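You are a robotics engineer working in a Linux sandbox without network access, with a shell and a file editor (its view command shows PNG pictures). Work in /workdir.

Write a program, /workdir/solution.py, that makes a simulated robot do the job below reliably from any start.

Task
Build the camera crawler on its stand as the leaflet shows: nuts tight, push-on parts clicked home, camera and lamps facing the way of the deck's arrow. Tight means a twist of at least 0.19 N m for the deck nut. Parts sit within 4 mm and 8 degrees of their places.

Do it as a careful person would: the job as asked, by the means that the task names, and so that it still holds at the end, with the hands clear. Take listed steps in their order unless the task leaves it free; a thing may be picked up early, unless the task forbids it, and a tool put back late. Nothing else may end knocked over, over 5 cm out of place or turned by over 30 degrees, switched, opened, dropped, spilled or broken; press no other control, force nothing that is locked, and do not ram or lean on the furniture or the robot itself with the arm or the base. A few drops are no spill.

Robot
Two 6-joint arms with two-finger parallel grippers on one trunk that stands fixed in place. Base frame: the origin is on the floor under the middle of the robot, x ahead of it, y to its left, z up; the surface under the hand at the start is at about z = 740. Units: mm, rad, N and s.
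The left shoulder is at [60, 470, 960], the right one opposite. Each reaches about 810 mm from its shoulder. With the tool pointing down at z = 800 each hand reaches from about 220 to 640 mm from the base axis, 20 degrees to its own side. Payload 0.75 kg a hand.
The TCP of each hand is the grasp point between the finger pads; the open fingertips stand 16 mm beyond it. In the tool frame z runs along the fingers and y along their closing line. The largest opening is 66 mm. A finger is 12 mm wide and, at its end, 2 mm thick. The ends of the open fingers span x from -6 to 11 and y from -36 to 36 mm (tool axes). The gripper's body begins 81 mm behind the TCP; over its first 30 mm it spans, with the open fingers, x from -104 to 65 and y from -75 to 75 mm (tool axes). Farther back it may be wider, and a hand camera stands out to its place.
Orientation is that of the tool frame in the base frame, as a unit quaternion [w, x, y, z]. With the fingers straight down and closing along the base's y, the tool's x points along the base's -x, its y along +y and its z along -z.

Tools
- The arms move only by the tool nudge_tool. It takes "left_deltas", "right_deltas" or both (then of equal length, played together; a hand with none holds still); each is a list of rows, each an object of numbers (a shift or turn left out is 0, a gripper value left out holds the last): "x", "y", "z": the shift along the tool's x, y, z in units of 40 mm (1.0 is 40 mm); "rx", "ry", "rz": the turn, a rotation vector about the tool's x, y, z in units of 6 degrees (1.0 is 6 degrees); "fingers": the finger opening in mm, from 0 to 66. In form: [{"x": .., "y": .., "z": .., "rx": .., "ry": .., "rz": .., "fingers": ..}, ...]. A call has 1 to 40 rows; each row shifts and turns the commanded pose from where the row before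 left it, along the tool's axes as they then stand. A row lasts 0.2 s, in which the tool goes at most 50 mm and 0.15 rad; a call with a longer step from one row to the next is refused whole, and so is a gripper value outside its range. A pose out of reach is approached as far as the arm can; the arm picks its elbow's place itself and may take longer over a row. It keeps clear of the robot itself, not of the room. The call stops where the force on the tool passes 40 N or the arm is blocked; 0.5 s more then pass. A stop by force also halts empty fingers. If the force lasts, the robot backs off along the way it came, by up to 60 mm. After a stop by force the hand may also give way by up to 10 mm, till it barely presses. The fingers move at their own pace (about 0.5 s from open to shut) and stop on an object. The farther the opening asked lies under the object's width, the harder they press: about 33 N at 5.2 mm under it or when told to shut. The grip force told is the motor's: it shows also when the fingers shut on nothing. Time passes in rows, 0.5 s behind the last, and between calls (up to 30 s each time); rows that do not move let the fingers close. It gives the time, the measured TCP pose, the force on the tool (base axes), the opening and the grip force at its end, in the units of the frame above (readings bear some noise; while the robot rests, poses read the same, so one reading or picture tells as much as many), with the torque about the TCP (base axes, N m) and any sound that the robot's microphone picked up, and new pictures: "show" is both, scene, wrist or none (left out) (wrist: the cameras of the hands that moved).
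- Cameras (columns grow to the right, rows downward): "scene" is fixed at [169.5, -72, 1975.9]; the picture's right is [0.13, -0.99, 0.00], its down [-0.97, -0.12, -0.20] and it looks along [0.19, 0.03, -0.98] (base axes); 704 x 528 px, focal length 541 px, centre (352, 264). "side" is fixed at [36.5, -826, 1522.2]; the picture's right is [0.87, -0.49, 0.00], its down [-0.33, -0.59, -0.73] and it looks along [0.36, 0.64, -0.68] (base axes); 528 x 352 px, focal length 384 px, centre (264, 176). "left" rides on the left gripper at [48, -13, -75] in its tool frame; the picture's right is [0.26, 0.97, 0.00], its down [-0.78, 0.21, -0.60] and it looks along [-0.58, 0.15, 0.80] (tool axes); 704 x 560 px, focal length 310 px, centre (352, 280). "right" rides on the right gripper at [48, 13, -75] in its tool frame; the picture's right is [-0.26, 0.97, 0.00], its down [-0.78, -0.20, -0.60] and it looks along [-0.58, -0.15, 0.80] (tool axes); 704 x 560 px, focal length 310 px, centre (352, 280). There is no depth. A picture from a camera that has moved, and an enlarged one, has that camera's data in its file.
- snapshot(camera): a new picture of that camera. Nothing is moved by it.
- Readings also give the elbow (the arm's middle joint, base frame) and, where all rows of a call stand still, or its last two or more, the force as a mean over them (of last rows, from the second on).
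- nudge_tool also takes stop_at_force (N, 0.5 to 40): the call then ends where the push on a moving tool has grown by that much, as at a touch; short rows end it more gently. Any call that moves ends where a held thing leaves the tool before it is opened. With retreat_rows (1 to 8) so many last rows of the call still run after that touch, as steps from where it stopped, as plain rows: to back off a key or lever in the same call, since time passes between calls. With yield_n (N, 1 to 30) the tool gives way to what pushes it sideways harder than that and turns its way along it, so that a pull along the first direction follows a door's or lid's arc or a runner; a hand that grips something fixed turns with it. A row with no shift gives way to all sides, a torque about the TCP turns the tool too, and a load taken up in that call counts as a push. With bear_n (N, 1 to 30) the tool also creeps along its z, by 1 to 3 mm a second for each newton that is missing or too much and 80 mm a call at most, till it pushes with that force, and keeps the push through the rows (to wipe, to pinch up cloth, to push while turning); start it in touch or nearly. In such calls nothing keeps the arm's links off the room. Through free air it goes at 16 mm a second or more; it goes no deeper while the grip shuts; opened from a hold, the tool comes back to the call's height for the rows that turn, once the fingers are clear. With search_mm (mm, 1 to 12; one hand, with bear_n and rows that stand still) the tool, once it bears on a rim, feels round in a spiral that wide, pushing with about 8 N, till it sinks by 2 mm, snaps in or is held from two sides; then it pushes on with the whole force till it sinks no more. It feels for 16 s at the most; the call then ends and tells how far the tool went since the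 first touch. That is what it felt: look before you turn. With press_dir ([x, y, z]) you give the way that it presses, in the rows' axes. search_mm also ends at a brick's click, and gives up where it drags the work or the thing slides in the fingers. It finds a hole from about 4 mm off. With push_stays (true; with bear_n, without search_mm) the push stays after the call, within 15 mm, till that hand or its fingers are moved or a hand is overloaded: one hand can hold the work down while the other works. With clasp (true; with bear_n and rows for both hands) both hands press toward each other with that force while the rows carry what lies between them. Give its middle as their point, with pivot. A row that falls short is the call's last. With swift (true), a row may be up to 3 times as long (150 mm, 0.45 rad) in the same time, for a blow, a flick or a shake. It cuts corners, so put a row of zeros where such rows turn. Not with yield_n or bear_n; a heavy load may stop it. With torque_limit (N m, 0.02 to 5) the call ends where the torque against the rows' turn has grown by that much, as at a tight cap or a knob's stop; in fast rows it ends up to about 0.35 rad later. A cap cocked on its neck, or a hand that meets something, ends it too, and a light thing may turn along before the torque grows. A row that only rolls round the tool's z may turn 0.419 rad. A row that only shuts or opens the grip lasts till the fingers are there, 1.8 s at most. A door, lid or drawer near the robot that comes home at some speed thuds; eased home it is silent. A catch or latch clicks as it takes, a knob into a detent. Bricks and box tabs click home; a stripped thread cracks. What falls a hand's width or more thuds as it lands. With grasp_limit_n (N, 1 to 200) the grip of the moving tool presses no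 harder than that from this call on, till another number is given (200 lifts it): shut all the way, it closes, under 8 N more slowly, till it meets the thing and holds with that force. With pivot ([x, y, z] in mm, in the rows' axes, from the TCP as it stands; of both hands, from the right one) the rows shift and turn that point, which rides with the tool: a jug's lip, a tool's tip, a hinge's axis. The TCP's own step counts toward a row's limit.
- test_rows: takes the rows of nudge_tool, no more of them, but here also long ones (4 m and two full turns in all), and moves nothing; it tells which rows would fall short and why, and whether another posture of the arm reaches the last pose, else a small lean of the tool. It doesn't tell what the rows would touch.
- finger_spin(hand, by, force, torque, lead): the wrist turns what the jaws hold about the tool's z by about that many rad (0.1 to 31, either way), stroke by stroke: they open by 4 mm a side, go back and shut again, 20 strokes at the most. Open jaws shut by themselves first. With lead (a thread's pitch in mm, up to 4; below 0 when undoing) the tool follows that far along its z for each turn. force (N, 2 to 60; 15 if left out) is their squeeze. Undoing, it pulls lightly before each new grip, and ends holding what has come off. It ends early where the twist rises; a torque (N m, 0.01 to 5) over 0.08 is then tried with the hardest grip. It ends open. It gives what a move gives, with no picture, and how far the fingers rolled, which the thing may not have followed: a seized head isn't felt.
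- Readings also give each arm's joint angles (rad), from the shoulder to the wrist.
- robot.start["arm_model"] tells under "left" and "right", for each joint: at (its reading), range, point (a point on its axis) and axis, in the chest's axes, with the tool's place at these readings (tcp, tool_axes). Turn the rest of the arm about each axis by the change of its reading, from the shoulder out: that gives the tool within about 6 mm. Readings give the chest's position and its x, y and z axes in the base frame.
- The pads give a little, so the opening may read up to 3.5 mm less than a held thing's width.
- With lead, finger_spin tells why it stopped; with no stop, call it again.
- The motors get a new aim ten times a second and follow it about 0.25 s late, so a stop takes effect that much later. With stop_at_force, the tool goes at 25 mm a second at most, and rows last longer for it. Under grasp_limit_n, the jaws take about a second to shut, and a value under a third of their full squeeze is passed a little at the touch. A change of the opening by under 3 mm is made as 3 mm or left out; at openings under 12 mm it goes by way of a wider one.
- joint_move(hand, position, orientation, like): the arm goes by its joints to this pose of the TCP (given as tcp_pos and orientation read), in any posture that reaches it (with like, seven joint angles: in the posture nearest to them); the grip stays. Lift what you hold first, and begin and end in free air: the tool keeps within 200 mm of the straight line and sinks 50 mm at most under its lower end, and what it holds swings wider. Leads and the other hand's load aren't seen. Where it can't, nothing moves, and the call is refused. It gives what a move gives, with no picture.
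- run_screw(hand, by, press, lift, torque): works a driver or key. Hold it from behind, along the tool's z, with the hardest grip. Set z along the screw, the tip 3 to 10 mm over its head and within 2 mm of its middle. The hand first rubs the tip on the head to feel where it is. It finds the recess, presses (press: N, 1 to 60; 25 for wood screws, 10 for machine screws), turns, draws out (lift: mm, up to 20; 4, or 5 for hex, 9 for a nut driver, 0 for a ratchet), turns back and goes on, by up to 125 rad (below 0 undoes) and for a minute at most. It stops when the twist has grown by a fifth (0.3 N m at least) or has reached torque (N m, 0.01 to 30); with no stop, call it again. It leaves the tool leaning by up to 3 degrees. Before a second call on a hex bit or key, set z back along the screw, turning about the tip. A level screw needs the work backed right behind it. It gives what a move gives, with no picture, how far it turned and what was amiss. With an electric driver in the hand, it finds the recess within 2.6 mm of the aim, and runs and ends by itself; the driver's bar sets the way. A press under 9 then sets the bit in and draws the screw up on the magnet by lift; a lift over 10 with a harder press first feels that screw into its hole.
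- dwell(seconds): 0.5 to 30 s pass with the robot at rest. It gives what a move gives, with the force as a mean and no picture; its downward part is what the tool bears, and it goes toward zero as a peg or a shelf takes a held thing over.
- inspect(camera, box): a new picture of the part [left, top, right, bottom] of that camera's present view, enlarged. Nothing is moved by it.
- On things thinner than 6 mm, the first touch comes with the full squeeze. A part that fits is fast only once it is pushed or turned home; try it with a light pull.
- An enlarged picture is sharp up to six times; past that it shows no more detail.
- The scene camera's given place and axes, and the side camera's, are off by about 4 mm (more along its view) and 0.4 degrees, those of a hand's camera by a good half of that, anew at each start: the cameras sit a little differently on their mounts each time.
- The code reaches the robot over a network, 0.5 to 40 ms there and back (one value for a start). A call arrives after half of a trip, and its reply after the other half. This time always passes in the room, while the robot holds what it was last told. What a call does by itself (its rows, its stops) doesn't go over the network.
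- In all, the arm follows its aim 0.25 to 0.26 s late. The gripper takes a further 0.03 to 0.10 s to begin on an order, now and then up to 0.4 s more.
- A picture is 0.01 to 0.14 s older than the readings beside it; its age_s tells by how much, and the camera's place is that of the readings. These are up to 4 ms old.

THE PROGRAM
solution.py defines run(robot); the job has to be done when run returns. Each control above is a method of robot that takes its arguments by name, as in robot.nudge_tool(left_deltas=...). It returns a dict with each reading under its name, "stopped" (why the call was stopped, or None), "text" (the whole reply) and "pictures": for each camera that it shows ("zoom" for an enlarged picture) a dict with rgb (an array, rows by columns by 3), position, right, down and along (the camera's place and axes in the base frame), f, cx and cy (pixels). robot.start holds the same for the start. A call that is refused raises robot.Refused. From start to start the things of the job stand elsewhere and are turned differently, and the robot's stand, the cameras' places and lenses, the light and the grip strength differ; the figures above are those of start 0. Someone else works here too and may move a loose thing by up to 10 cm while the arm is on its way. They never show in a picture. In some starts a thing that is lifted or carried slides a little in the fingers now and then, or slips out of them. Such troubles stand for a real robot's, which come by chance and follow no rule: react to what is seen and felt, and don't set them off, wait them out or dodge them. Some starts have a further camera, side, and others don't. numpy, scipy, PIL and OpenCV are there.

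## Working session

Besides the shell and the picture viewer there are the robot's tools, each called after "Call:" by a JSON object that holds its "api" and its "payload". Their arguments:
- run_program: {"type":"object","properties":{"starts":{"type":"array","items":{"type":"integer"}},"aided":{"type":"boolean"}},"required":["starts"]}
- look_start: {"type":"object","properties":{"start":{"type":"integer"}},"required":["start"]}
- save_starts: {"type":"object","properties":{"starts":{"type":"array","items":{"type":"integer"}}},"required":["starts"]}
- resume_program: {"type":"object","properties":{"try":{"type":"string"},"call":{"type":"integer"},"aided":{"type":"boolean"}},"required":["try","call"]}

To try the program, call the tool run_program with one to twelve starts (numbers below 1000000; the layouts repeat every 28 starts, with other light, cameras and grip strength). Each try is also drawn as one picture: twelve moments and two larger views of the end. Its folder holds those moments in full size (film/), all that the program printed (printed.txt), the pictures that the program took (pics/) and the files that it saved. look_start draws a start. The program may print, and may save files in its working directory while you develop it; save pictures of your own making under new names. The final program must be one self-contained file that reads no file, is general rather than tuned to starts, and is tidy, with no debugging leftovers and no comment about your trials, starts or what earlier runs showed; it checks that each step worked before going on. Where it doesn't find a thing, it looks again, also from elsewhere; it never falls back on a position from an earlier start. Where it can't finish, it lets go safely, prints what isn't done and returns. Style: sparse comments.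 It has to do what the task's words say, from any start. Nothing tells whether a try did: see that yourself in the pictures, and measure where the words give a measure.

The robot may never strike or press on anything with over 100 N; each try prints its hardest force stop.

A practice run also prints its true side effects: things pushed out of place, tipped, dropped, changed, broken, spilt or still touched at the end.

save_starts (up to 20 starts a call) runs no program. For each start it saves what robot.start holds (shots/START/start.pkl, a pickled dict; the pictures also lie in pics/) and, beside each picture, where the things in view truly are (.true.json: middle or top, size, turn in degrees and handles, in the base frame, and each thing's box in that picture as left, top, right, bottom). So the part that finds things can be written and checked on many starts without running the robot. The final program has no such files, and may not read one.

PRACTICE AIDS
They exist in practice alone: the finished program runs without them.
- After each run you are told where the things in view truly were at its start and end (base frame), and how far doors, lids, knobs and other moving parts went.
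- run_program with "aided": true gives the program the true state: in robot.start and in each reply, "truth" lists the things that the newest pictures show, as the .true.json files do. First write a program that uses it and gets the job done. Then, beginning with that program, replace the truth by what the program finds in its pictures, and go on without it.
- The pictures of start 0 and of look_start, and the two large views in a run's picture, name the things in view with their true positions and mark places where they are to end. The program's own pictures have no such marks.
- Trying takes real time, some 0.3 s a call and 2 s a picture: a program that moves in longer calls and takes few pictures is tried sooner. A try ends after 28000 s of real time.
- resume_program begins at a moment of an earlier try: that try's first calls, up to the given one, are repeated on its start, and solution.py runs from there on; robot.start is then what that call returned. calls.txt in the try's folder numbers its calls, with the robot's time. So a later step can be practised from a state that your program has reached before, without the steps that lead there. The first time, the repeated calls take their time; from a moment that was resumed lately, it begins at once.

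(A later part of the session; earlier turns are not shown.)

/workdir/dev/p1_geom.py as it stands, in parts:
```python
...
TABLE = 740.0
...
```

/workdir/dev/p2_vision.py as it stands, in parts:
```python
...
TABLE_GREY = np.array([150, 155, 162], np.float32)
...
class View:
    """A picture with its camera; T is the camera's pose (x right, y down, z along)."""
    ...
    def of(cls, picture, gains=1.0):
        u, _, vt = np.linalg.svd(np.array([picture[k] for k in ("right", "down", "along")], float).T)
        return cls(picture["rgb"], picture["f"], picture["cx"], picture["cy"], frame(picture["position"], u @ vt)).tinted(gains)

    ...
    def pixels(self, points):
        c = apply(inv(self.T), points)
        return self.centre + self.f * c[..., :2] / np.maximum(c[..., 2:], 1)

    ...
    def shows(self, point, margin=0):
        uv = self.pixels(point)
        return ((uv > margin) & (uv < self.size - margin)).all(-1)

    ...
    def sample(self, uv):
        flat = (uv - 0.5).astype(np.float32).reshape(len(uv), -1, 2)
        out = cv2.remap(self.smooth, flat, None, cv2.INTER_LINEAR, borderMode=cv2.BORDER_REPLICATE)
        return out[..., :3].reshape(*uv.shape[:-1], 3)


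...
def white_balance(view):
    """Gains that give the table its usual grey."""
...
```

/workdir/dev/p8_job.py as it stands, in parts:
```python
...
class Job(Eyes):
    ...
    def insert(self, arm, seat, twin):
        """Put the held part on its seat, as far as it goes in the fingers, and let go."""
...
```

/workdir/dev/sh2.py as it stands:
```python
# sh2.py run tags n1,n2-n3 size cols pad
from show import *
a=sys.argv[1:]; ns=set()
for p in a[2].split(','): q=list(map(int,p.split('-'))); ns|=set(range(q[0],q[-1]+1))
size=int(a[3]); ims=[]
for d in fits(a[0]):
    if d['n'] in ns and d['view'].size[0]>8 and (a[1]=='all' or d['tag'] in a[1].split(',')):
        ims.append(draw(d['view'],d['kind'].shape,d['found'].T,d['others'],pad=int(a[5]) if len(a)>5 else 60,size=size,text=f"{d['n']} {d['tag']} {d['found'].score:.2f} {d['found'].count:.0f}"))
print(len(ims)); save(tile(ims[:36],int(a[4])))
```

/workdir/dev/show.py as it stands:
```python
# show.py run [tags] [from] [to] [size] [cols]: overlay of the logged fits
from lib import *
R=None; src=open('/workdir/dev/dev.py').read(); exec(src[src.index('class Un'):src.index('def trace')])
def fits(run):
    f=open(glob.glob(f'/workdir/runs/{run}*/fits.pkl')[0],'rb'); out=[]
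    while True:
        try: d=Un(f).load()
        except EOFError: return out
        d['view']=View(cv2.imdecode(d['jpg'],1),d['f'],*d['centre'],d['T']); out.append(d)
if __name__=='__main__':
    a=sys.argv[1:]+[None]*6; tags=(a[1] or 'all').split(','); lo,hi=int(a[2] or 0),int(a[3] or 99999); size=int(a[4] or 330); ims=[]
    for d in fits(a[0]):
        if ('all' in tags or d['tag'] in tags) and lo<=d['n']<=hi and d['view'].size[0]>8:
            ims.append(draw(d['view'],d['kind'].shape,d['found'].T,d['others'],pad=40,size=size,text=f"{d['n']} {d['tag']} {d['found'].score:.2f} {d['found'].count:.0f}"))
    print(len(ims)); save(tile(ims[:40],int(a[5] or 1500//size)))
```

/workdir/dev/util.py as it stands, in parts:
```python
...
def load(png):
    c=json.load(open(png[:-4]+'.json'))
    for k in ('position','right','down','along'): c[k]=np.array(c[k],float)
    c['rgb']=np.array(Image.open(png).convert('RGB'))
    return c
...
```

```bash
cd /workdir/dev && grep -E "survey" ../runs/062_start2042/log.txt | head -4 | cut -c1-1100; grep -E "deck nut" ../runs/062_start2042/log.txt | awk '{n=substr($1,2)+0; if (n<900) print}' | cut -c1-150; python3 sh2.py 062_start2042 look,anyhow 1048,1072-1075 400 3 40; ls ../runs/062_start2042/pics | head -20
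```

```text
[11] survey [('part', [504.0, -193.0, 756.0]), ('stan', [560.0, 90.0, 768.0]), ('chas', [457.0, 563.0, 771.0]), ('batt', [413.0, 369.0, 754.0]), ('rece', [447.0, 249.0, 752.0]), ('bump', [392.0, -311.0, 759.0]), ('bump', [344.0, -112.0, 759.0]), ('whee', [538.0, -187.0, 786.0]), ('whee', [538.0, -99.0, 786.0]), ('whee', [628.0, -187.0, 786.0]), ('whee', [730.0, -308.0, 768.0]), ('lamp', [426.0, -375.0, 752.0]), ('lamp', [350.0, 88.0, 753.0]), ('mast', [451.0, -121.0, 769.0]), ('roll', [526.0, -262.0, 798.0]), ('roll', [526.0, -309.0, 798.0]), ('ante', [352.0, -201.0, 793.0]), ('ante', [828.0, 305.0, 747.0]), ('deck', [655.0, -406.0, 753.0]), ('deck', [720.0, 100.0, 752.0])]
[71] survey [('part', [500.0, -193.0, 756.0]), ('stan', [557.0, 90.0, 768.0]), ('chas', [455.0, 559.0, 780.0]), ('batt', [410.0, 368.0, 754.0]), ('rece', [443.0, 248.0, 752.0]), ('bump', [389.0, -310.0, 759.0]), ('bump', [340.0, -112.0, 756.0]), ('whee', [534.0, -187.0, 786.0]), ('whee', [534.0, -99.0, 786.0]), ('whee', [625.0, -186.0, 786.0]), ('whee', [726.0, -306.0, 768.0]), ('lamp', [422.0, -374.0, 752.0]), ('lamp', [347.0, 88.0, 752.0]), ('mast', [447.0, -120.0, 769.0]), ('roll', [523.0, -261.0, 798.0]), ('roll', [523.0, -308.0, 798.0]), ('ante', [349.0, -200.0, 793.0]), ('ante', [824.0, 304.0, 747.0]), ('deck', [650.0, -404.0, 753.0]), ('deck', [716.0, 100.0, 752.0]), ('leaf', [774.0, 101.0, 872.0]), ('boar', [492.0, 430.0, 749.0])]
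[77] survey [('part', [500.0, -193.0, 756.0]), ('stan', [557.0, 90.0, 768.0]), ('chas', [455.0, 559.0, 780.0]), ('batt', [410.0, 368.0, 754.0]), ('rece', [443.0, 248.0, 752.0]), ('bump', [389.0, -310.0, 759.0]), ('bump', [340.0, -112.0, 756.0]), ('whee', [534.0, -187.0, 786.0]), ('whee', [534.0, -99.0, 786.0]), ('whee', [625.0, -186.0, 786.0]), ('whee', [726.0, -306.0, 768.0]), ('lamp', [422.0, -374.0, 752.0]), ('lamp', [347.0, 88.0, 752.0]), ('mast', [447.0, -120.0, 769.0]), ('roll', [523.0, -261.0, 798.0]), ('roll', [523.0, -308.0, 798.0]), ('ante', [349.0, -200.0, 793.0]), ('ante', [824.0, 304.0, 747.0]), ('deck', [650.0, -404.0, 753.0]), ('deck', [716.0, 100.0, 752.0]), ('leaf', [774.0, 101.0, 872.0]), ('boar', [492.0, 430.0, 749.0])]
[84] survey [('part', [500.0, -193.0, 756.0]), ('stan', [557.0, 90.0, 768.0]), ('chas', [455.0, 559.0, 780.0]), ('batt', [410.0, 368.0, 754.0]), ('rece', [443.0, 248.0, 752.0]), ('bump', [389.0, -310.0, 759.0]), ('bump', [340.0, -112.0, 756.0]), ('whee', [534.0, -187.0, 786.0]), ('whee', [534.0, -99.0, 786.0]), ('whee', [625.0, -186.0, 786.0]), ('whee', [726.0, -306.0, 768.0]), ('lamp', [422.0, -374.0, 752.0]), ('lamp', [347.0, 88.0, 752.0]), ('mast', [447.0, -120.0, 769.0]), ('roll', [523.0, -261.0, 798.0]), ('roll', [523.0, -308.0, 798.0]), ('ante', [349.0, -200.0, 793.0]), ('ante', [824.0, 304.0, 747.0]), ('deck', [650.0, -404.0, 753.0]), ('deck', [716.0, 100.0, 752.0]), ('leaf', [774.0, 101.0, 872.0]), ('boar', [492.0, 430.0, 749.0])]
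[266] fit stays deck nut 0.66 89 [-0.  -0.5 -0.9 -1.6  0.   0. ] at [ 650.4 -404.4  739.2] 
[266] fit stays deck nut 0.71 90 [ 0.  -0.1 -0.  -0.5 -2.  -0.4] at [728.   97.3 752.2] 
[306] fit stays deck nut 0.66 89 [-0.1 -0.5 -0.9 -1.6  0.1  0. ] at [ 650.4 -404.4  739.2] 
[306] fit stays deck nut 0.72 90 [ 0.  -0.2 -0.  -0.4 -2.  -0.4] at [728.   97.3 752.2] 
[374] fit stays deck nut 0.66 89 [-0.1 -0.5 -0.9 -1.6  0.1  0. ] at [ 650.4 -404.4  739.2] 
[374] fit stays deck nut 0.71 90 [ 0.  -0.2  0.  -0.4 -2.  -0.4] at [728.   97.3 752.3] 
<run_path>.Trouble: the deck nut is not where it was
6
000_left.json
000_left.png
000_right.json
000_right.png
000_scene.json
000_scene.png
000_side.json
000_side.png
004_scene.json
004_scene.png
005_zoom.json
005_zoom.png
006_zoom.json
006_zoom.png
007_zoom.json
007_zoom.png
008_zoom.json
008_zoom.png
009_zoom.json
009_zoom.png
```

View /workdir/pics/m.png

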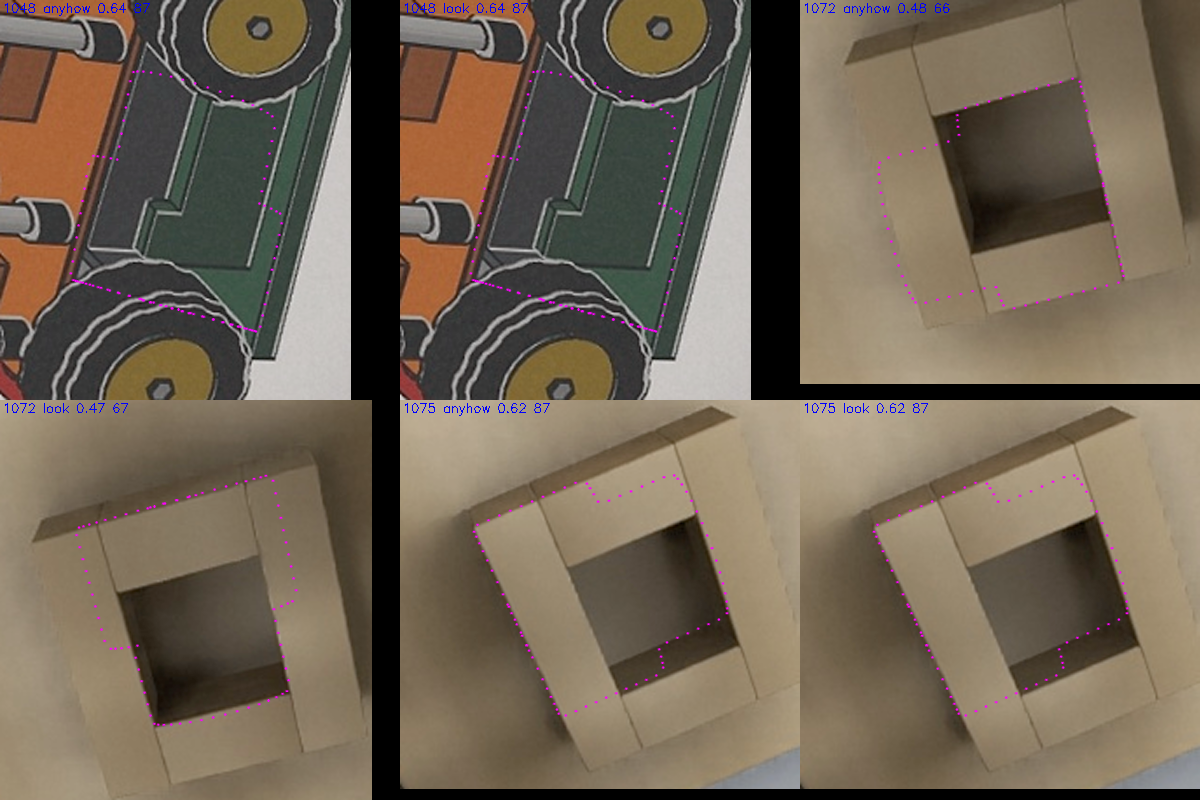

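```bash
cd /workdir/dev && head -12 ../runs/062_start2042/log.txt | cut -c1-200; grep -E "survey" ../runs/062_start2042/log.txt | cut -c1-6 | tr '\n' ' '; grep -E "survey" ../runs/062_start2042/log.txt | sed -n '5,12p' | sed -E "s/\('(part|stan|chas|batt|rece|bump|whee|lamp|mast|roll)', \[[^]]*\]\),? ?//g" | cut -c1-400; cat t17.sh; cat t17.py | head -50; cat p4_parts.py | sed -n 1,200p | grep -nE "LEAFLET|BOARD|KINDS|FIXTURES"
```

```text
[11] survey [('part', [504.0, -193.0, 756.0]), ('stan', [560.0, 90.0, 768.0]), ('chas', [457.0, 563.0, 771.0]), ('batt', [413.0, 369.0, 754.0]), ('rece', [447.0, 249.0, 752.0]), ('bump', [392.0, -311.
[11] fit calib parts rack 0.70 553 [ 0.2  1.   2.9 -0.7 -0.4  0.2] at [ 504.4 -192.2  742.9] 
[11] fit calib stand 0.43 460 [ 0.7  0.4  6.6  0.  -0.3 -0. ] at [560.8  90.2 746.6] 
[11] fit calib chassis 0.86 794 [ 2.2 -3.1 11.4  0.1 -0.4  0.2] at [459.3 559.8 751.4] 
[37] fingers left 0.88 [-0.67 -1.23 -3.13 -0.    0.    0.01]
[37] fit calib stand 0.42 434 [-6.8  2.  -3.5  1.8 -0.6 -4.6] at [553.3  91.8 736.5] 
[37] fit calib stand 0.00 0 [0. 0. 0. 0. 0. 0.] at [560.1  89.7 740. ] 
[37] fit calib chassis 0.75 669 [  0.6 -13.   10.2   2.5  -1.2  -4.1] at [457.7 549.9 750.2] 
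[37] fit calib chassis 0.83 789 [ -6.6 -10.4   5.9   1.8  -0.1  -4.5] at [450.5 552.5 745.9] 
[37] calibrate [1.11 1.   0.19 0.27 0.11 0.24] [[  10.65   -5.17    4.07  -13.61  -15.54  -64.12]
 [   7.06  -36.81   -0.18    1.15    3.65   -1.13]
 [-393.55  711.71   10.25   -1.62    0.52    0.01]
[11] s [71] s [77] s [84] s [90] s [97] s [103]  [110]  [266]  [306]  [374]  [818]  [824]  [830]  [836]  [843]  [849]  [856]  [862]  [869]  [1065] [1098] [1108] [1139] [1155] [1182] [1202] [1211] [1218] [1238] [1248] [1282] [1329] [1338] [1345] [90] survey [('ante', [349.0, -200.0, 793.0]), ('ante', [824.0, 304.0, 747.0]), ('deck', [650.0, -404.0, 753.0]), ('deck', [716.0, 100.0, 752.0]), ('leaf', [774.0, 101.0, 872.0]), ('boar', [492.0, 430.0, 749.0])]
[97] survey [('ante', [349.0, -200.0, 793.0]), ('ante', [824.0, 304.0, 747.0]), ('deck', [650.0, -404.0, 753.0]), ('deck', [716.0, 100.0, 752.0]), ('leaf', [774.0, 101.0, 872.0]), ('boar', [492.0, 430.0, 749.0])]
[103] survey [('ante', [349.0, -200.0, 793.0]), ('ante', [824.0, 304.0, 747.0]), ('deck', [650.0, -404.0, 753.0]), ('deck', [716.0, 100.0, 752.0]), ('leaf', [774.0, 101.0, 872.0]), ('boar', [492.0, 430.0, 749.0])]
[110] survey [('ante', [349.0, -200.0, 793.0]), ('ante', [824.0, 304.0, 747.0]), ('deck', [650.0, -404.0, 753.0]), ('deck', [716.0, 100.0, 752.0]), ('leaf', [774.0, 101.0, 872.0]), ('boar', [492.0, 430.0, 749.0]), ('deck', [549.0, 359.0, 768.0])]
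[266] survey [('deck', [650.0, -404.0, 753.0]), ('deck', [716.0, 100.0, 752.0]), ('leaf', [774.0, 101.0, 872.0]), ('boar', [492.0, 430.0, 749.0]), ('ante', [438.0, -135.0, 793.0]), ('ante', [438.0, -85.0, 793.0])]
[306] survey [('deck', [650.0, -404.0, 753.0]), ('deck', [716.0, 100.0, 752.0]), ('leaf', [774.0, 101.0, 872.0]), ('boar', [492.0, 430.0, 749.0]), ('ante', [438.0, -135.0, 793.0]), ('ante', [438.0, -85.0, 793.0])]
[374] survey [('deck', [650.0, -404.0, 753.0]), ('deck', [716.0, 100.0, 752.0]), ('leaf', [774.0, 101.0, 872.0]), ('boar', [492.0, 430.0, 749.0]), ('ante', [438.0, -135.0, 793.0]), ('ante', [438.0, -85.0, 793.0])]
[818] survey [('deck', [650.0, -404.0, 753.0]), ('deck', [716.0, 100.0, 752.0]), ('leaf', [774.0, 101.0, 872.0]), ('boar', [492.0, 430.0, 749.0]), ('ante', [438.0, -135.0, 793.0]), ('ante', [438.0, -85.0, 793.0]), ]
export OMP_NUM_THREADS=1 OPENBLAS_NUM_THREADS=1
python3 t17.py a $(seq 0 13) > /tmp/a.txt 2>&1 & python3 t17.py b $(seq 14 27) > /tmp/b.txt 2>&1; wait; cat /tmp/a.txt /tmp/b.txt
python3 -c "
from util import *; import pickle
a,b=[pickle.load(open(f'/tmp/ims{x}.pkl','rb')) for x in 'ab']; save(tile(a[0]+b[0],12),'m2'); save(tile((a[1]+b[1])[:48],8))"
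from lib import *
ims=[]; bad=[]
for s in map(int,sys.argv[2:]):
    v,tr=scene(s); t0=time.time(); f=Finder(v,[]); out=[]
    for k in KINDS:
        th=f.find(k,k.count)
        if len(th)<k.count: out.append(f'MISSING {k.name}')
    dt=time.time()-t0
    pickle.dump([(KINDS.index(t.kind),t.T) for t in f.known],open(f'/tmp/found{s}.pkl','wb'))
    m=[(t,min([x for x in f.known if x.kind is NAME[t['name']]] or f.known,key=lambda x:norm(x.middle-t['centre']))) for t in tr if any(x.kind is NAME[t['name']] for x in f.known)]
    off=np.median([x.middle-t['centre'] for t,x in m],0)*(1,1,0)
    for t,x in m:
        d=x.middle-t['centre']-off; tl=angle(x.T[:3,2],EZ)
        if norm(d)>10 or abs(tl-t['tilt'])>13: out.append(f"{x.kind.name} d{d.round()} tilt {tl:.0f}/{t['tilt']}"); bad.append(draw(v,x.shape,x.T if norm(d)<30 else frame(-d)@x.T,size=200,pad=25,text=f'{s} {norm(d):.0f}'))
    ims+=[draw(v,x.shape,x.T,size=110,pad=5,text=f'{s}') for x in f.known if x.kind in (LAMP,)]
    print(s,f'{dt:.0f}s',off[:2].round(),out,flush=True)
pickle.dump((ims,bad),open(f'/tmp/ims{sys.argv[1]}.pkl','wb'))
111:LEAFLET = Kind("leaflet", [hull([(x + t, y, z) for x, z in ((0, 3), (149, 260)) for y in (-210, 210) for t in (0, 3)], WHITE)],
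114:BOARD = Kind("board", [box((-167, 167), (-128, 128), (0, 9), WOOD),
154:FIXTURES = (LEAFLET, RACK, BOARD)
155:KINDS = (*FIXTURES, STAND, DECK, CHASSIS, BATTERY, RECEIVER, BUMPER, WHEEL, LAMP, CAMERA, BAR, ANTENNA, NUT)
```

View /workdir/runs/062_start2042/pics/004_scene.png

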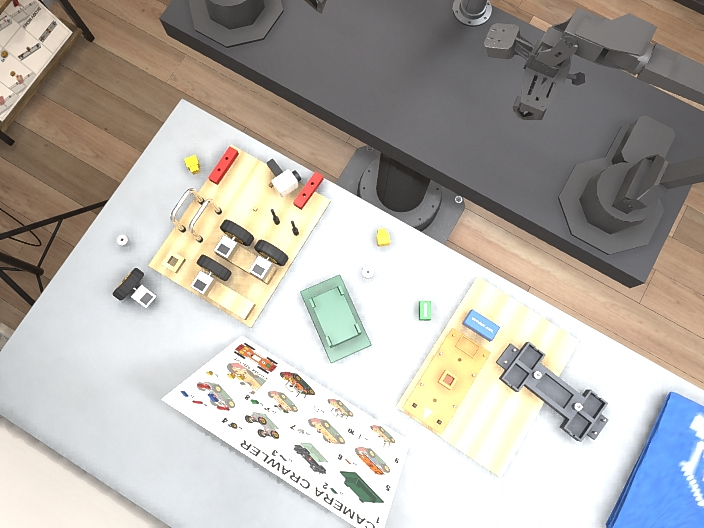

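```bash
cd /workdir/dev && cat p2_vision.py; cat lib.py; grep -n "TINTS\|TABLE_GREY\|COLOURS" p1_geom.py p4_parts.py
```

```text
# ---------------------------------------------------------------- pictures

ORANGE, RED, YELLOW, GREEN, MOSS, BLUE, WOOD, SLATE, BLACK, WHITE, METAL, FINGER, ANY = range(13)
COLOURS = np.array([(215, 125, 68), (165, 47, 45), (200, 158, 40), (72, 145, 88), (75, 110, 95), (80, 112, 190),
                    (180, 158, 120), (72, 74, 81), (38, 38, 40), (210, 209, 207), (150, 151, 157), (25, 25, 25),
                    (140, 140, 140)], np.float32)
TABLE_GREY = np.array([150, 155, 162], np.float32)
TOLERANCE = np.array([0.3, 0.36, 0.28, 0.26, 0.2, 0.3, 0.2, 0.22, 0.26, 0.2, 0.4, 0.3, 9], np.float32)
TINT = np.array([[0.707, -0.707, 0], [0.408, 0.408, -0.816]], np.float32).T


def tint(rgb):
    return rgb @ TINT / (rgb.mean(-1, keepdims=True) + 12)


TINTS = tint(COLOURS)


class View:
    """A picture with its camera; T is the camera's pose (x right, y down, z along)."""

    def __init__(self, rgb, f, cx, cy, T):
        self.rgb, self.f, self.centre, self.T = rgb, f, np.array([cx, cy]), T
        self.size, self.hidden = np.array(rgb.shape[1::-1]), []

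    @classmethod
    def of(cls, picture, gains=1.0):
        u, _, vt = np.linalg.svd(np.array([picture[k] for k in ("right", "down", "along")], float).T)
        return cls(picture["rgb"], picture["f"], picture["cx"], picture["cy"], frame(picture["position"], u @ vt)).tinted(gains)

    def tinted(self, gains):
        self.rgb = np.clip(self.rgb * np.float32(gains) + 0.5, 0, 255).astype(np.uint8)
        self.__dict__.pop("smooth", None)
        return self

    @cached_property
    def smooth(self):
        return cv2.GaussianBlur(cv2.cvtColor(self.rgb, cv2.COLOR_RGB2RGBA).astype(np.float32), (0, 0), 0.7)

    def cut(self, point, mm):
        """The part of the view within so many mm of that point."""
        uv, r = self.pixels(point), mm / self.grain(point)
        lo = np.clip(uv - r, 0, self.size - 8).astype(int)
        hi = np.clip(uv + r, lo + 8, self.size).astype(int)
        return View(self.rgb[lo[1]:hi[1], lo[0]:hi[0]], self.f, *(self.centre - lo), self.T)

    def rays(self, uv):
        uv = np.asarray(uv, float)
        return np.concatenate([(uv - self.centre) / self.f, np.ones_like(uv[..., :1])], -1)

    def render(self, things):
        """The paint that each pixel shows of these (shape, pose) pairs."""
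        paints = np.full(self.rgb.shape[:2], ANY)
        depths = np.full(paints.shape, np.inf)
        for shape, T in things:
            uv = self.pixels(apply(T, shape.corners.reshape(-1, 3)))
            (u0, v0), (u1, v1) = (np.clip(a, 0, self.size).astype(int) for a in (uv.min(0), uv.max(0) + 1))
            v, u = np.mgrid[v0:v1, u0:u1].reshape(2, -1)
            depth, paint, _ = shape.cast(inv(self.T) @ T, self.rays(np.c_[u, v] + 0.5))
            k = depth < depths[v, u]
            depths[v[k], u[k]], paints[v[k], u[k]] = depth[k], paint[k]
        return paints

    def shrunk(self, k):
        if k < 1.25:
            return self
        rgb = cv2.resize(self.rgb, None, fx=1 / k, fy=1 / k, interpolation=cv2.INTER_AREA)
        view = View(rgb, self.f / k, *(self.centre / k), self.T)
        view.hidden = self.hidden
        return view

    def pixels(self, points):
        c = apply(inv(self.T), points)
        return self.centre + self.f * c[..., :2] / np.maximum(c[..., 2:], 1)

    def grain(self, point):
        """Millimetres a pixel at that point."""
        return max(apply(inv(self.T), point)[2], 20) / self.f

    def shows(self, point, margin=0):
        uv = self.pixels(point)
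        return ((uv > margin) & (uv < self.size - margin)).all(-1)

    def on_level(self, uv, z):
        d = self.rays(uv) @ self.T[:3, :3].T
        return self.T[:3, 3] + d * (z - self.T[2, 3]) / d[..., 2:]

    def sample(self, uv):
        flat = (uv - 0.5).astype(np.float32).reshape(len(uv), -1, 2)
        out = cv2.remap(self.smooth, flat, None, cv2.INTER_LINEAR, borderMode=cv2.BORDER_REPLICATE)
        return out[..., :3].reshape(*uv.shape[:-1], 3)


def cast(things, eye, rays):
    """Depth, paint and normal of the nearest of (shape, pose) pairs along each ray of a camera at eye."""
    depth, paint, normal = np.full(len(rays), 1e4), np.full(len(rays), ANY), np.tile(eye[2, :3], (len(rays), 1))
    if len(rays):
        lo, hi, back = rays.min(0)[:2], rays.max(0)[:2], inv(eye)
        for shape, T in things:
            T = back @ T
            c = apply(T, shape.middle)
            if c[2] > 1.5 * shape.reach:
                uv = c[:2] / c[2]
                if norm(uv - np.clip(uv, lo, hi)) > shape.reach * (1 + norm(uv)) / (c[2] - shape.reach):
                    continue
            d, p, n = shape.cast(T, rays)
            k = d < depth
            depth[k], paint[k], normal[k] = d[k], p[k], n[k]
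    return depth, paint, normal


Outline = namedtuple("Outline", "points across paints shades weight")


def crests(edges, eye):
    """Where the edge points appear from eye: round edges and tubes show their outermost line."""
    sight = unit(eye - edges[:, :3])
    side = unit(np.cross(edges[:, 3:6], sight))
    n1, n2, rounding, radius = edges[:, 6:9], edges[:, 9:12], edges[:, 12:13], edges[:, 13:]
    facing = 1 * ((n1 * sight).sum(1) > 0) + ((n2 * sight).sum(1) > 0)
    facing[radius[:, 0] != 0] = 1
    out = np.where(radius != 0, side * np.sign(radius), unit(n1 + n2))
    sharp = edges[:, :3] + side * radius
    crest = np.where((facing == 1)[:, None], side * np.sign((side * out).sum(1))[:, None], out)
    return sharp + rounding * (crest - n1 - n2), sharp + 0.06 * out, side, facing, np.abs((edges[:, 3:6] * sight).sum(1))


def outline(view, shape, T, others=(), most=900):
    """The shape's edge points that the view should show, with the paint and brightness on either side."""
    C = inv(view.T) @ T
    points, outside, side, facing, lean = crests(shape.edges, inv(C)[:3, 3])
    c = apply(C, outside)
    k = np.flatnonzero((facing > 0) & (c[:, 2] > 15) & (lean < 0.97) & view.shows(apply(T, points), 4))
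    k = k[np.unique(np.linspace(0, len(k) - 1, min(len(k), 2 * most)).astype(int))] if len(k) else k
    things = [(shape, T), *others]
    k = k[cast(things, view.T, c[k] / c[k, 2:])[0] > c[k, 2] - 0.8]
    across = unit((side[k] @ C[:3, :3].T)[:, :2])
    rays, step = c[k] / c[k, 2:], np.c_[across, np.zeros(len(k))] * 1.3 / view.f
    depth, paints, normals = (a.reshape(2, len(k), *a.shape[1:]) for a in cast(things, view.T, np.r_[rays - step, rays + step]))
    glancing = np.abs((normals * unit(rays)).sum(-1)) < 0.25
    paints = np.where(glancing & (paints == BLUE), ANY, paints)
    crease = (normals[0] * normals[1]).sum(1) < 0.85
    jump = np.abs(depth[0] - depth[1]) > 4 + 8 * c[k, 2] / view.f
    weight = np.where(paints[0] != paints[1], 1.0, np.where(crease, 0.6, 0.3 * jump))
    weight *= np.where((facing[k] == 2) & (shape.edges[k, 12] > 0), 0.4, 1) * (paints != FINGER).all(0)
    mirrors = (shape.edges[k, 13] != 0) & (paints == METAL).any(0) & (lean[k] > 0.8)
    weight *= np.sqrt(1 - lean[k] ** 2) * np.where(mirrors, 0.25, 1)
    shades = COLOURS.mean(1)[paints] * (0.68 + 0.32 * normals @ view.T[2, :3])
    keep = weight > 0
    return Outline(points[k][keep], across[keep], paints.T[keep], shades.T[keep], weight[keep])


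def likeness(line, a, b):
    """From 0 to 1: how much the colours a and b, on the two sides of each edge point, look like that edge."""
    la, lb = a.mean(-1), b.mean(-1)
    ta, tb = tint(a), tint(b)
    step = (lb - la) / (0.5 * (la + lb) + 20)
    contrast = np.sqrt(step ** 2 + 2 * ((tb - ta) ** 2).sum(-1))
    score = contrast ** 2 / (contrast ** 2 + 0.1 ** 2)

    def match(t, paint):
        own = TINTS[paint][:, None]
        own = own * np.clip((t * own).sum(-1) / ((own * own).sum(-1) + 1e-6), 0.75, 1)[..., None]
        return np.exp(-0.5 * (((t - own) ** 2).sum(-1) / TOLERANCE[paint][:, None] ** 2) ** 2)

    pa, pb = line.paints.T
    for own, other, t in ((pa, pb, ta), (pb, pa, tb)):
        score *= 0.06 + 0.94 * match(t, own)
        score *= 1 - 0.85 * ((own != other) & (other <= BLUE))[:, None] * match(t, other) * (1 - match(t, own) * (own != ANY)[:, None])
    expected = np.log(line.shades[:, 1] / line.shades[:, 0])
    shiny, vivid = (line.paints == METAL).any(1), (line.paints <= BLUE).any(1) & (pa != pb)
    sure = np.clip((np.abs(expected) - np.where(shiny | vivid, 0.8, 0.2)) * 3, 0, 0.9)
    return score * (1 - sure[:, None] * (step * np.sign(expected)[:, None] < 0)), contrast


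def edge_choices(view, line, T, span):
    """For each edge point the three best edges across it: their offsets in pixels and their likeness."""
    uv = view.pixels(apply(T, line.points))
    t = np.arange(-span - 2, span + 3.0)
    along = line.across[:, ::-1] * (1, -1)
    at = uv[:, None] + t[:, None] * line.across[:, None]
    strip = sum(view.sample(at + s * along[:, None]) for s in (-1.2, 0, 1.2)) / 3
    slope = np.linalg.norm(strip[:, 2:] - strip[:, :-2], axis=2)
    left, mid, right = slope[:, :-2], slope[:, 1:-1], slope[:, 2:]
    score = likeness(line, strip[:, :-4], strip[:, 4:])[0] * ((mid >= left) & (mid > right))
    offset = t[2:-2] + np.clip(0.5 * (left - right) / np.minimum(left - 2 * mid + right, -1e-6), -0.5, 0.5)
    best = np.argsort(-score, axis=1)[:, :3]
    return (uv * line.across).sum(1)[:, None] + np.take_along_axis(offset, best, 1), np.take_along_axis(score, best, 1)


def best_shift(view, line, T, span):
    """The shift in pixels at which the outline fits best, and how well."""
    k = np.unique(np.linspace(0, len(line.weight) - 1, 160).astype(int))
    line = Outline(*(a[k] for a in line))
    steps = np.array([s for s in itertools.product(range(-span, span + 1), repeat=2) if norm(s) <= span + 0.5], float)
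    at = view.pixels(apply(T, line.points))[:, None] + steps
    score = line.weight @ likeness(line, *(view.sample(at + s * line.across[:, None]) for s in (-1.1, 1.1)))[0]
    score /= line.weight.sum()
    best = np.argmax(score * (1 - 0.15 * (steps ** 2).sum(1) / span ** 2))
    return steps[best], float(score[best])


def spread(mm, degrees):
    """Information matrix of a pose known to so many mm and degrees (one value each, or one per axis)."""
    return np.diag(1 / np.r_[np.ones(3) * mm, np.ones(3) * degrees * DEG] ** 2)


Fit = namedtuple("Fit", "T score count info")


def fit(views, shape, T, prior, others=(), spans=(6, 3, 2), start=None):
    """Refine the pose by the shape's edges in the views; prior is the information that T itself carries."""
    guess, T = T, T if start is None else start
    score, count, info = 0.0, 0.0, prior
    for span in spans:
        seen = []
        for view in views:
            line = outline(view, shape, T, others(view) if callable(others) else others)
            if len(line.weight) > 3:
                seen.append((view, line, *edge_choices(view, line, T, span)))
        if not seen:
            return Fit(T, 0.0, 0.0, prior)
        for width in np.geomspace(span * 0.7, max(span * 0.25, 0.6), 4):
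            info, pull, hits, count = prior.copy(), prior @ gap(T, guess), 0.0, 0.0
            for view, line, places, scores in seen:
                world = apply(T, line.points)
                c = apply(inv(view.T), world)
                misses = places - (view.pixels(world) * line.across).sum(1)[:, None]
                odds = scores * np.exp(-0.5 * (misses / width) ** 2)
                pick = odds.argmax(1)[:, None]
                miss, w = np.take_along_axis(misses, pick, 1)[:, 0], odds.max(1) * line.weight
                g = np.c_[line.across, -(line.across * c[:, :2]).sum(1) / c[:, 2]] * view.f / c[:, 2:] @ view.T[:3, :3].T
                J = np.c_[g, np.cross(world - T[:3, 3], g)]
                trust = w / (1 + len(w) / 150) / (width ** 2 + (0.25 / view.grain(T[:3, 3])) ** 2)
                info += J.T @ (J * trust[:, None])
                pull += J.T @ (miss * trust)
                slack = max(1.0, 0.5 / view.grain(T[:3, 3]))
                hits += line.weight @ (scores * np.exp(-0.5 * (misses / slack) ** 2)).max(1)
                count += line.weight.sum()
            T = moved(T, np.linalg.solve(info, pull))
            score = hits / count
    return Fit(T, float(score), float(count), info)


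def seek(view, shape, T, prior, others, mm, turns=(0,), depths=(0,)):
    """Like fit, from a guess that may be so many mm off; turns and depths are further guesses along the line of sight."""
    middle = apply(T, shape.middle)
    view = view.cut(middle, 1.5 * shape.reach + 2 * mm + 10)
    fine, sight = view.grain(middle), unit(middle - view.T[:3, 3])
    rough = view.shrunk(mm / 11 / fine)
    grain, best = rough.grain(middle), Fit(T, 0.0, 0.0, prior)
    for degrees, depth in itertools.product(turns, depths):
        start = frame(middle + sight * depth, rot(sight * degrees * DEG)) @ shift(*-middle) @ T
        line = outline(rough, shape, start, others)
        if len(line.weight) > 7:
            step = best_shift(rough, line, start, int(np.ceil(mm / grain)))[0]
            start = moved(start, np.r_[rough.T[:3, :2] @ step * grain, 0, 0, 0])
            best = max(best, fit([rough], shape, T, prior, others, (4, 3), start), key=lambda f: f.score)
    while best.count and grain > 1.2 * fine:
        grain = max(grain / 2.5, fine)
        best = fit([view.shrunk(grain / fine)], shape, T, prior, others, (5, 3), best.T)
    return best


def white_balance(view):
    """Gains that give the table its usual grey."""
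    x, y = np.mgrid[330:680:5, -450:700:5].reshape(2, -1)
    points = np.c_[x, y, np.full(len(x), TABLE)]
    points = points[view.shows(points, 3)]
    if len(points) < 200:
        return np.ones(3)
    rgb = view.sample(view.pixels(points))
    rgb = rgb[np.linalg.norm(tint(rgb) - tint(TABLE_GREY), axis=1) < 0.17]
    if len(rgb) < 100:
        return np.ones(3)
    level = rgb.mean(1)
    return TABLE_GREY / np.median(rgb[level > 0.6 * np.percentile(level, 85)], axis=0)


def mosaic(whole, tiles):
    """One large view made of enlarged pictures from the same camera."""
    k = tiles[0].f / whole.f
    rgb = cv2.resize(whole.rgb, None, fx=k, fy=k, interpolation=cv2.INTER_LINEAR)
    for tile in tiles:
        a = tiles[0].f / tile.f
        M = np.c_[np.eye(2) * a, k * whole.centre - 0.5 - a * (tile.centre - 0.5)]
        where = cv2.warpAffine(np.full(tile.rgb.shape[:2], 255, np.uint8), M, rgb.shape[1::-1]) == 255
        part = cv2.warpAffine(tile.rgb, M, rgb.shape[1::-1], flags=cv2.INTER_CUBIC, borderMode=cv2.BORDER_REPLICATE)[where]
        rgb[where] = np.clip(part * (rgb[where].mean(0) / part.mean(0)), 0, 255)
    return View(rgb, whole.f * k, *(whole.centre * k), whole.T)
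from util import *
import time,pickle,sys
def trace(*a): pass
def use(*ps):
    for p in ps: f=glob.glob(f'/workdir/dev/p{p}_*.py')[0]; exec(compile(open(f).read(),f,'exec'),globals())
use(*sorted(os.path.basename(f)[1] for f in glob.glob('/workdir/dev/p[1-9]_*.py')))
NAME={'work stand':STAND,'crawler chassis':CHASSIS,'crawler deck':DECK,'drive wheel unit':WHEEL,'battery pack':BATTERY,'crawler bumper':BUMPER,'radio receiver':RECEIVER,'mast camera':CAMERA,'deck nut':NUT,'roll bar':BAR}
def scene(s):
    d=sorted(glob.glob(f'/workdir/runs/*_start{s}/truth.json'))[0][:-11]; w=load(d+'/pics/002_scene.png'); g=white_balance(View.of(w))
    tiles=[View.of(load(f)) for f in sorted(glob.glob(d+'/pics/*zoom.png'))]
    return mosaic(View.of(w,g),[t for t in tiles if abs(t.f/tiles[0].f-1)<.01]),json.load(open(d+'/truth.json'))
def pic(v): return dict(rgb=v.rgb,f=v.f,cx=v.centre[0],cy=v.centre[1],position=v.T[:3,3],right=v.T[:3,0],down=v.T[:3,1],along=v.T[:3,2])
def draw(view,shape,T,others=(),pad=14,size=300,text=None):
    line=outline(view,shape,T,others,3000); uv=view.pixels(apply(T,line.points))
    if not len(uv): return np.zeros((10,10,3),np.uint8)
    lo=np.maximum(uv.min(0)-pad,0).astype(int); hi=np.minimum(uv.max(0)+pad,view.size).astype(int); k=size/max(hi-lo)
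    im=cv2.resize(view.rgb[lo[1]:hi[1],lo[0]:hi[0]],None,fx=k,fy=k,interpolation=cv2.INTER_CUBIC)
    im=(255*(np.arange(256)/255)**0.8).astype(np.uint8)[im]
    for p in (uv-lo)*k-0.5: cv2.circle(im,tuple((p*16).astype(int)),10,(255,0,255),-1,cv2.LINE_AA,4)
    if text: cv2.putText(im,text,(2,12),0,.42,(0,0,255),1)
    return im
class A:
    def __init__(s,side): s.side=side; s.offsets=np.zeros(6); s.base=np.eye(4)
    forward=Arm.forward; inverse=Arm.inverse
def found(s):
    th=[Thing(KINDS[k],T) for k,T in pickle.load(open(f'/tmp/found{s}.pkl','rb'))]
    d=sorted(glob.glob(f'/workdir/runs/*_start{s}/truth.json'))[0][:-11]; eye=np.array(json.load(open(d+'/pics/002_scene.json'))['position'])
    ter=Terrain([t for t in th if t.kind in FIXTURES])
    for t in th:
        if t.kind not in FIXTURES:
            T=settled(t.kind,t.T,ter,eye); t.flat=T is not t.T
            if t.flat: t.T=T
    return th
def mmdeg(g): return np.r_[g[:3], g[3:] / DEG].round(1)
```

```bash
cd /workdir/dev && cat > t70.py <<'E'
from lib import *
seen={}
for d in sorted(glob.glob('/workdir/runs/*_start*')):
    s=int(d.split('start')[1])
    if s in seen or not os.path.exists(d+'/pics/000_scene.png'): continue
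    w=load(d+'/pics/000_scene.png'); v=View.of(w); g=white_balance(v)
    if json.load(open(d+'/pics/000_scene.json')).get('clock',0)>5: continue
    x, y = np.mgrid[330:680:5, -450:700:5].reshape(2, -1); p=np.c_[x,y,np.full(len(x),TABLE)]; p=p[v.shows(p,3)]
    rgb=v.sample(v.pixels(p))
    seen[s]=(TABLE_GREY/g,(rgb.max(1)>250).mean(),d)
for s,(c,f,d) in sorted(seen.items(),key=lambda x:-x[1][0].mean())[:14]: print(s,c.round(),round(f,2),d[-13:])
print(len(seen), np.percentile([c.mean() for c,f,d in seen.values()],[0,10,25,50,75,90,100]).round())
E
python3 t70.py; ls /workdir/shots 2>/dev/null | wc -l
```

```text
2042 [254. 255. 251.] 0.62 062_start2042
2039 [204. 205. 205.] 0.12 062_start2039
1015 [194. 189. 185.] 0.07 040_start1015
22 [181. 189. 195.] 0.06 s/014_start22
1 [173. 178. 182.] 0.02 ns/004_start1
1018 [175. 175. 176.] 0.02 040_start1018
10 [173. 176. 175.] 0.02 s/005_start10
8 [173. 175. 174.] 0.02 ns/005_start8
0 [163. 175. 182.] 0.0 ns/003_start0
1010 [172. 173. 172.] 0.02 037_start1010
2021 [177. 172. 165.] 0.04 052_start2021
17 [154. 173. 184.] 0.0 s/014_start17
4 [172. 170. 168.] 0.03 ns/005_start4
5 [176. 168. 164.] 0.05 ns/005_start5
86 [108. 141. 152. 159. 167. 173. 253.]
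40
```

Call:
{"api": "save_starts", "payload": {"starts": [3000,3001,3002,3003,3004,3005,3006,3007,3008,3009,3010,3011,3012,3013,3014,3015,3016,3017,3018,3019]}}

```text
shots/3000: start.pkl, pics/000_scene.true.json, pics/000_right.true.json, pics/000_left.true.json, pics/000_side.true.json
shots/3001: start.pkl, pics/000_scene.true.json, pics/000_right.true.json, pics/000_left.true.json, pics/000_side.true.json
shots/3002: start.pkl, pics/000_scene.true.json, pics/000_right.true.json, pics/000_left.true.json, pics/000_side.true.json
shots/3003: start.pkl, pics/000_scene.true.json, pics/000_right.true.json, pics/000_left.true.json, pics/000_side.true.json
shots/3004: start.pkl, pics/000_scene.true.json, pics/000_right.true.json, pics/000_left.true.json, pics/000_side.true.json
shots/3005: start.pkl, pics/000_scene.true.json, pics/000_right.true.json, pics/000_left.true.json, pics/000_side.true.json
shots/3006: start.pkl, pics/000_scene.true.json, pics/000_right.true.json, pics/000_left.true.json, pics/000_side.true.json
shots/3007: start.pkl, pics/000_scene.true.json, pics/000_right.true.json, pics/000_left.true.json, pics/000_side.true.json
shots/3008: start.pkl, pics/000_scene.true.json, pics/000_right.true.json, pics/000_left.true.json, pics/000_side.true.json
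shots/3009: start.pkl, pics/000_scene.true.json, pics/000_right.true.json, pics/000_left.true.json, pics/000_side.true.json
shots/3010: start.pkl, pics/000_scene.true.json, pics/000_right.true.json, pics/000_left.true.json, pics/000_side.true.json
shots/3011: start.pkl, pics/000_scene.true.json, pics/000_right.true.json, pics/000_left.true.json, pics/000_side.true.json
shots/3012: start.pkl, pics/000_scene.true.json, pics/000_right.true.json, pics/000_left.true.json, pics/000_side.true.json
shots/3013: start.pkl, pics/000_scene.true.json, pics/000_right.true.json, pics/000_left.true.json, pics/000_side.true.json
shots/3014: start.pkl, pics/000_scene.true.json, pics/000_right.true.json, pics/000_left.true.json, pics/000_side.true.json
shots/3015: start.pkl, pics/000_scene.true.json, pics/000_right.true.json, pics/000_left.true.json, pics/000_side.true.json
shots/3016: start.pkl, pics/000_scene.true.json, pics/000_right.true.json, pics/000_left.true.json, pics/000_side.true.json
shots/3017: start.pkl, pics/000_scene.true.json, pics/000_right.true.json, pics/000_left.true.json, pics/000_side.true.json
shots/3018: start.pkl, pics/000_scene.true.json, pics/000_right.true.json, pics/000_left.true.json, pics/000_side.true.json
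shots/3019: start.pkl, pics/000_scene.true.json, pics/000_right.true.json, pics/000_left.true.json, pics/000_side.true.json
```

```bash
cd /workdir/dev && cat > t71.py <<'E'
from lib import *
out=[]
for d in sorted(glob.glob('/workdir/shots/*')):
    st=pickle.load(open(d+'/start.pkl','rb')); r=[]
    for c in ('scene','left','right'):
        v=View.of(st['pictures'][c]); g=white_balance(v); r.append(round(float((TABLE_GREY/g).mean())) if (g!=1).any() else 0)
    out.append((r,d.split('/')[-1]))
for i in range(3): print([(r[i],s) for r,s in sorted(out,key=lambda x:-x[0][i])[:6]], [(r[i],s) for r,s in sorted(out,key=lambda x:x[0][i] or 999)[:4]])
print(len(out))
E
python3 t71.py; python3 - <<'E'
import sys; sys.path.insert(0,'/workdir/dev')
from lib import *
d='/workdir/runs/062_start2042'
for f in sorted(glob.glob(d+'/pics/00[0-9]_*.png'))+sorted(glob.glob(d+'/pics/01[0-9]_*.png'))[:4]:
    w=load(f); v=View.of(w); g=white_balance(v); print(f[-14:],(TABLE_GREY/g).round(), (v.rgb.max(2)>253).mean().round(2))
E
```

```text
[(188, '22'), (185, '3000'), (180, '3008'), (179, '3015'), (178, '1'), (178, '3002')] [(108, '7'), (131, '3017'), (132, '3010'), (134, '39')]
[(201, '3'), (196, '30'), (194, '3011'), (192, '5'), (191, '10'), (188, '20')] [(118, '3004'), (127, '3013'), (139, '3016'), (141, '3018')]
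[(210, '34'), (188, '3000'), (186, '3'), (179, '15'), (178, '3015'), (177, '26')] [(121, '3019'), (124, '3014'), (130, '24'), (130, '36')]
60
s/000_left.png [161. 163. 165.] 0.0
/000_right.png [154. 162. 170.] 0.0
/000_scene.png [254. 255. 251.] 0.26
s/000_side.png [164. 165. 161.] 0.0
/004_scene.png [254. 255. 250.] 0.27
s/005_zoom.png [230. 233. 233.] 0.07
s/006_zoom.png [225. 227. 226.] 0.16
s/007_zoom.png [150. 155. 162.] 0.21
s/008_zoom.png [255. 255. 254.] 0.16
s/009_zoom.png [255. 255. 255.] 0.66
s/010_zoom.png [255. 255. 255.] 0.73
s/011_zoom.png [255. 255. 243.] 0.25
s/012_zoom.png [255. 255. 254.] 0.72
s/015_left.png [166. 168. 169.] 0.0
```

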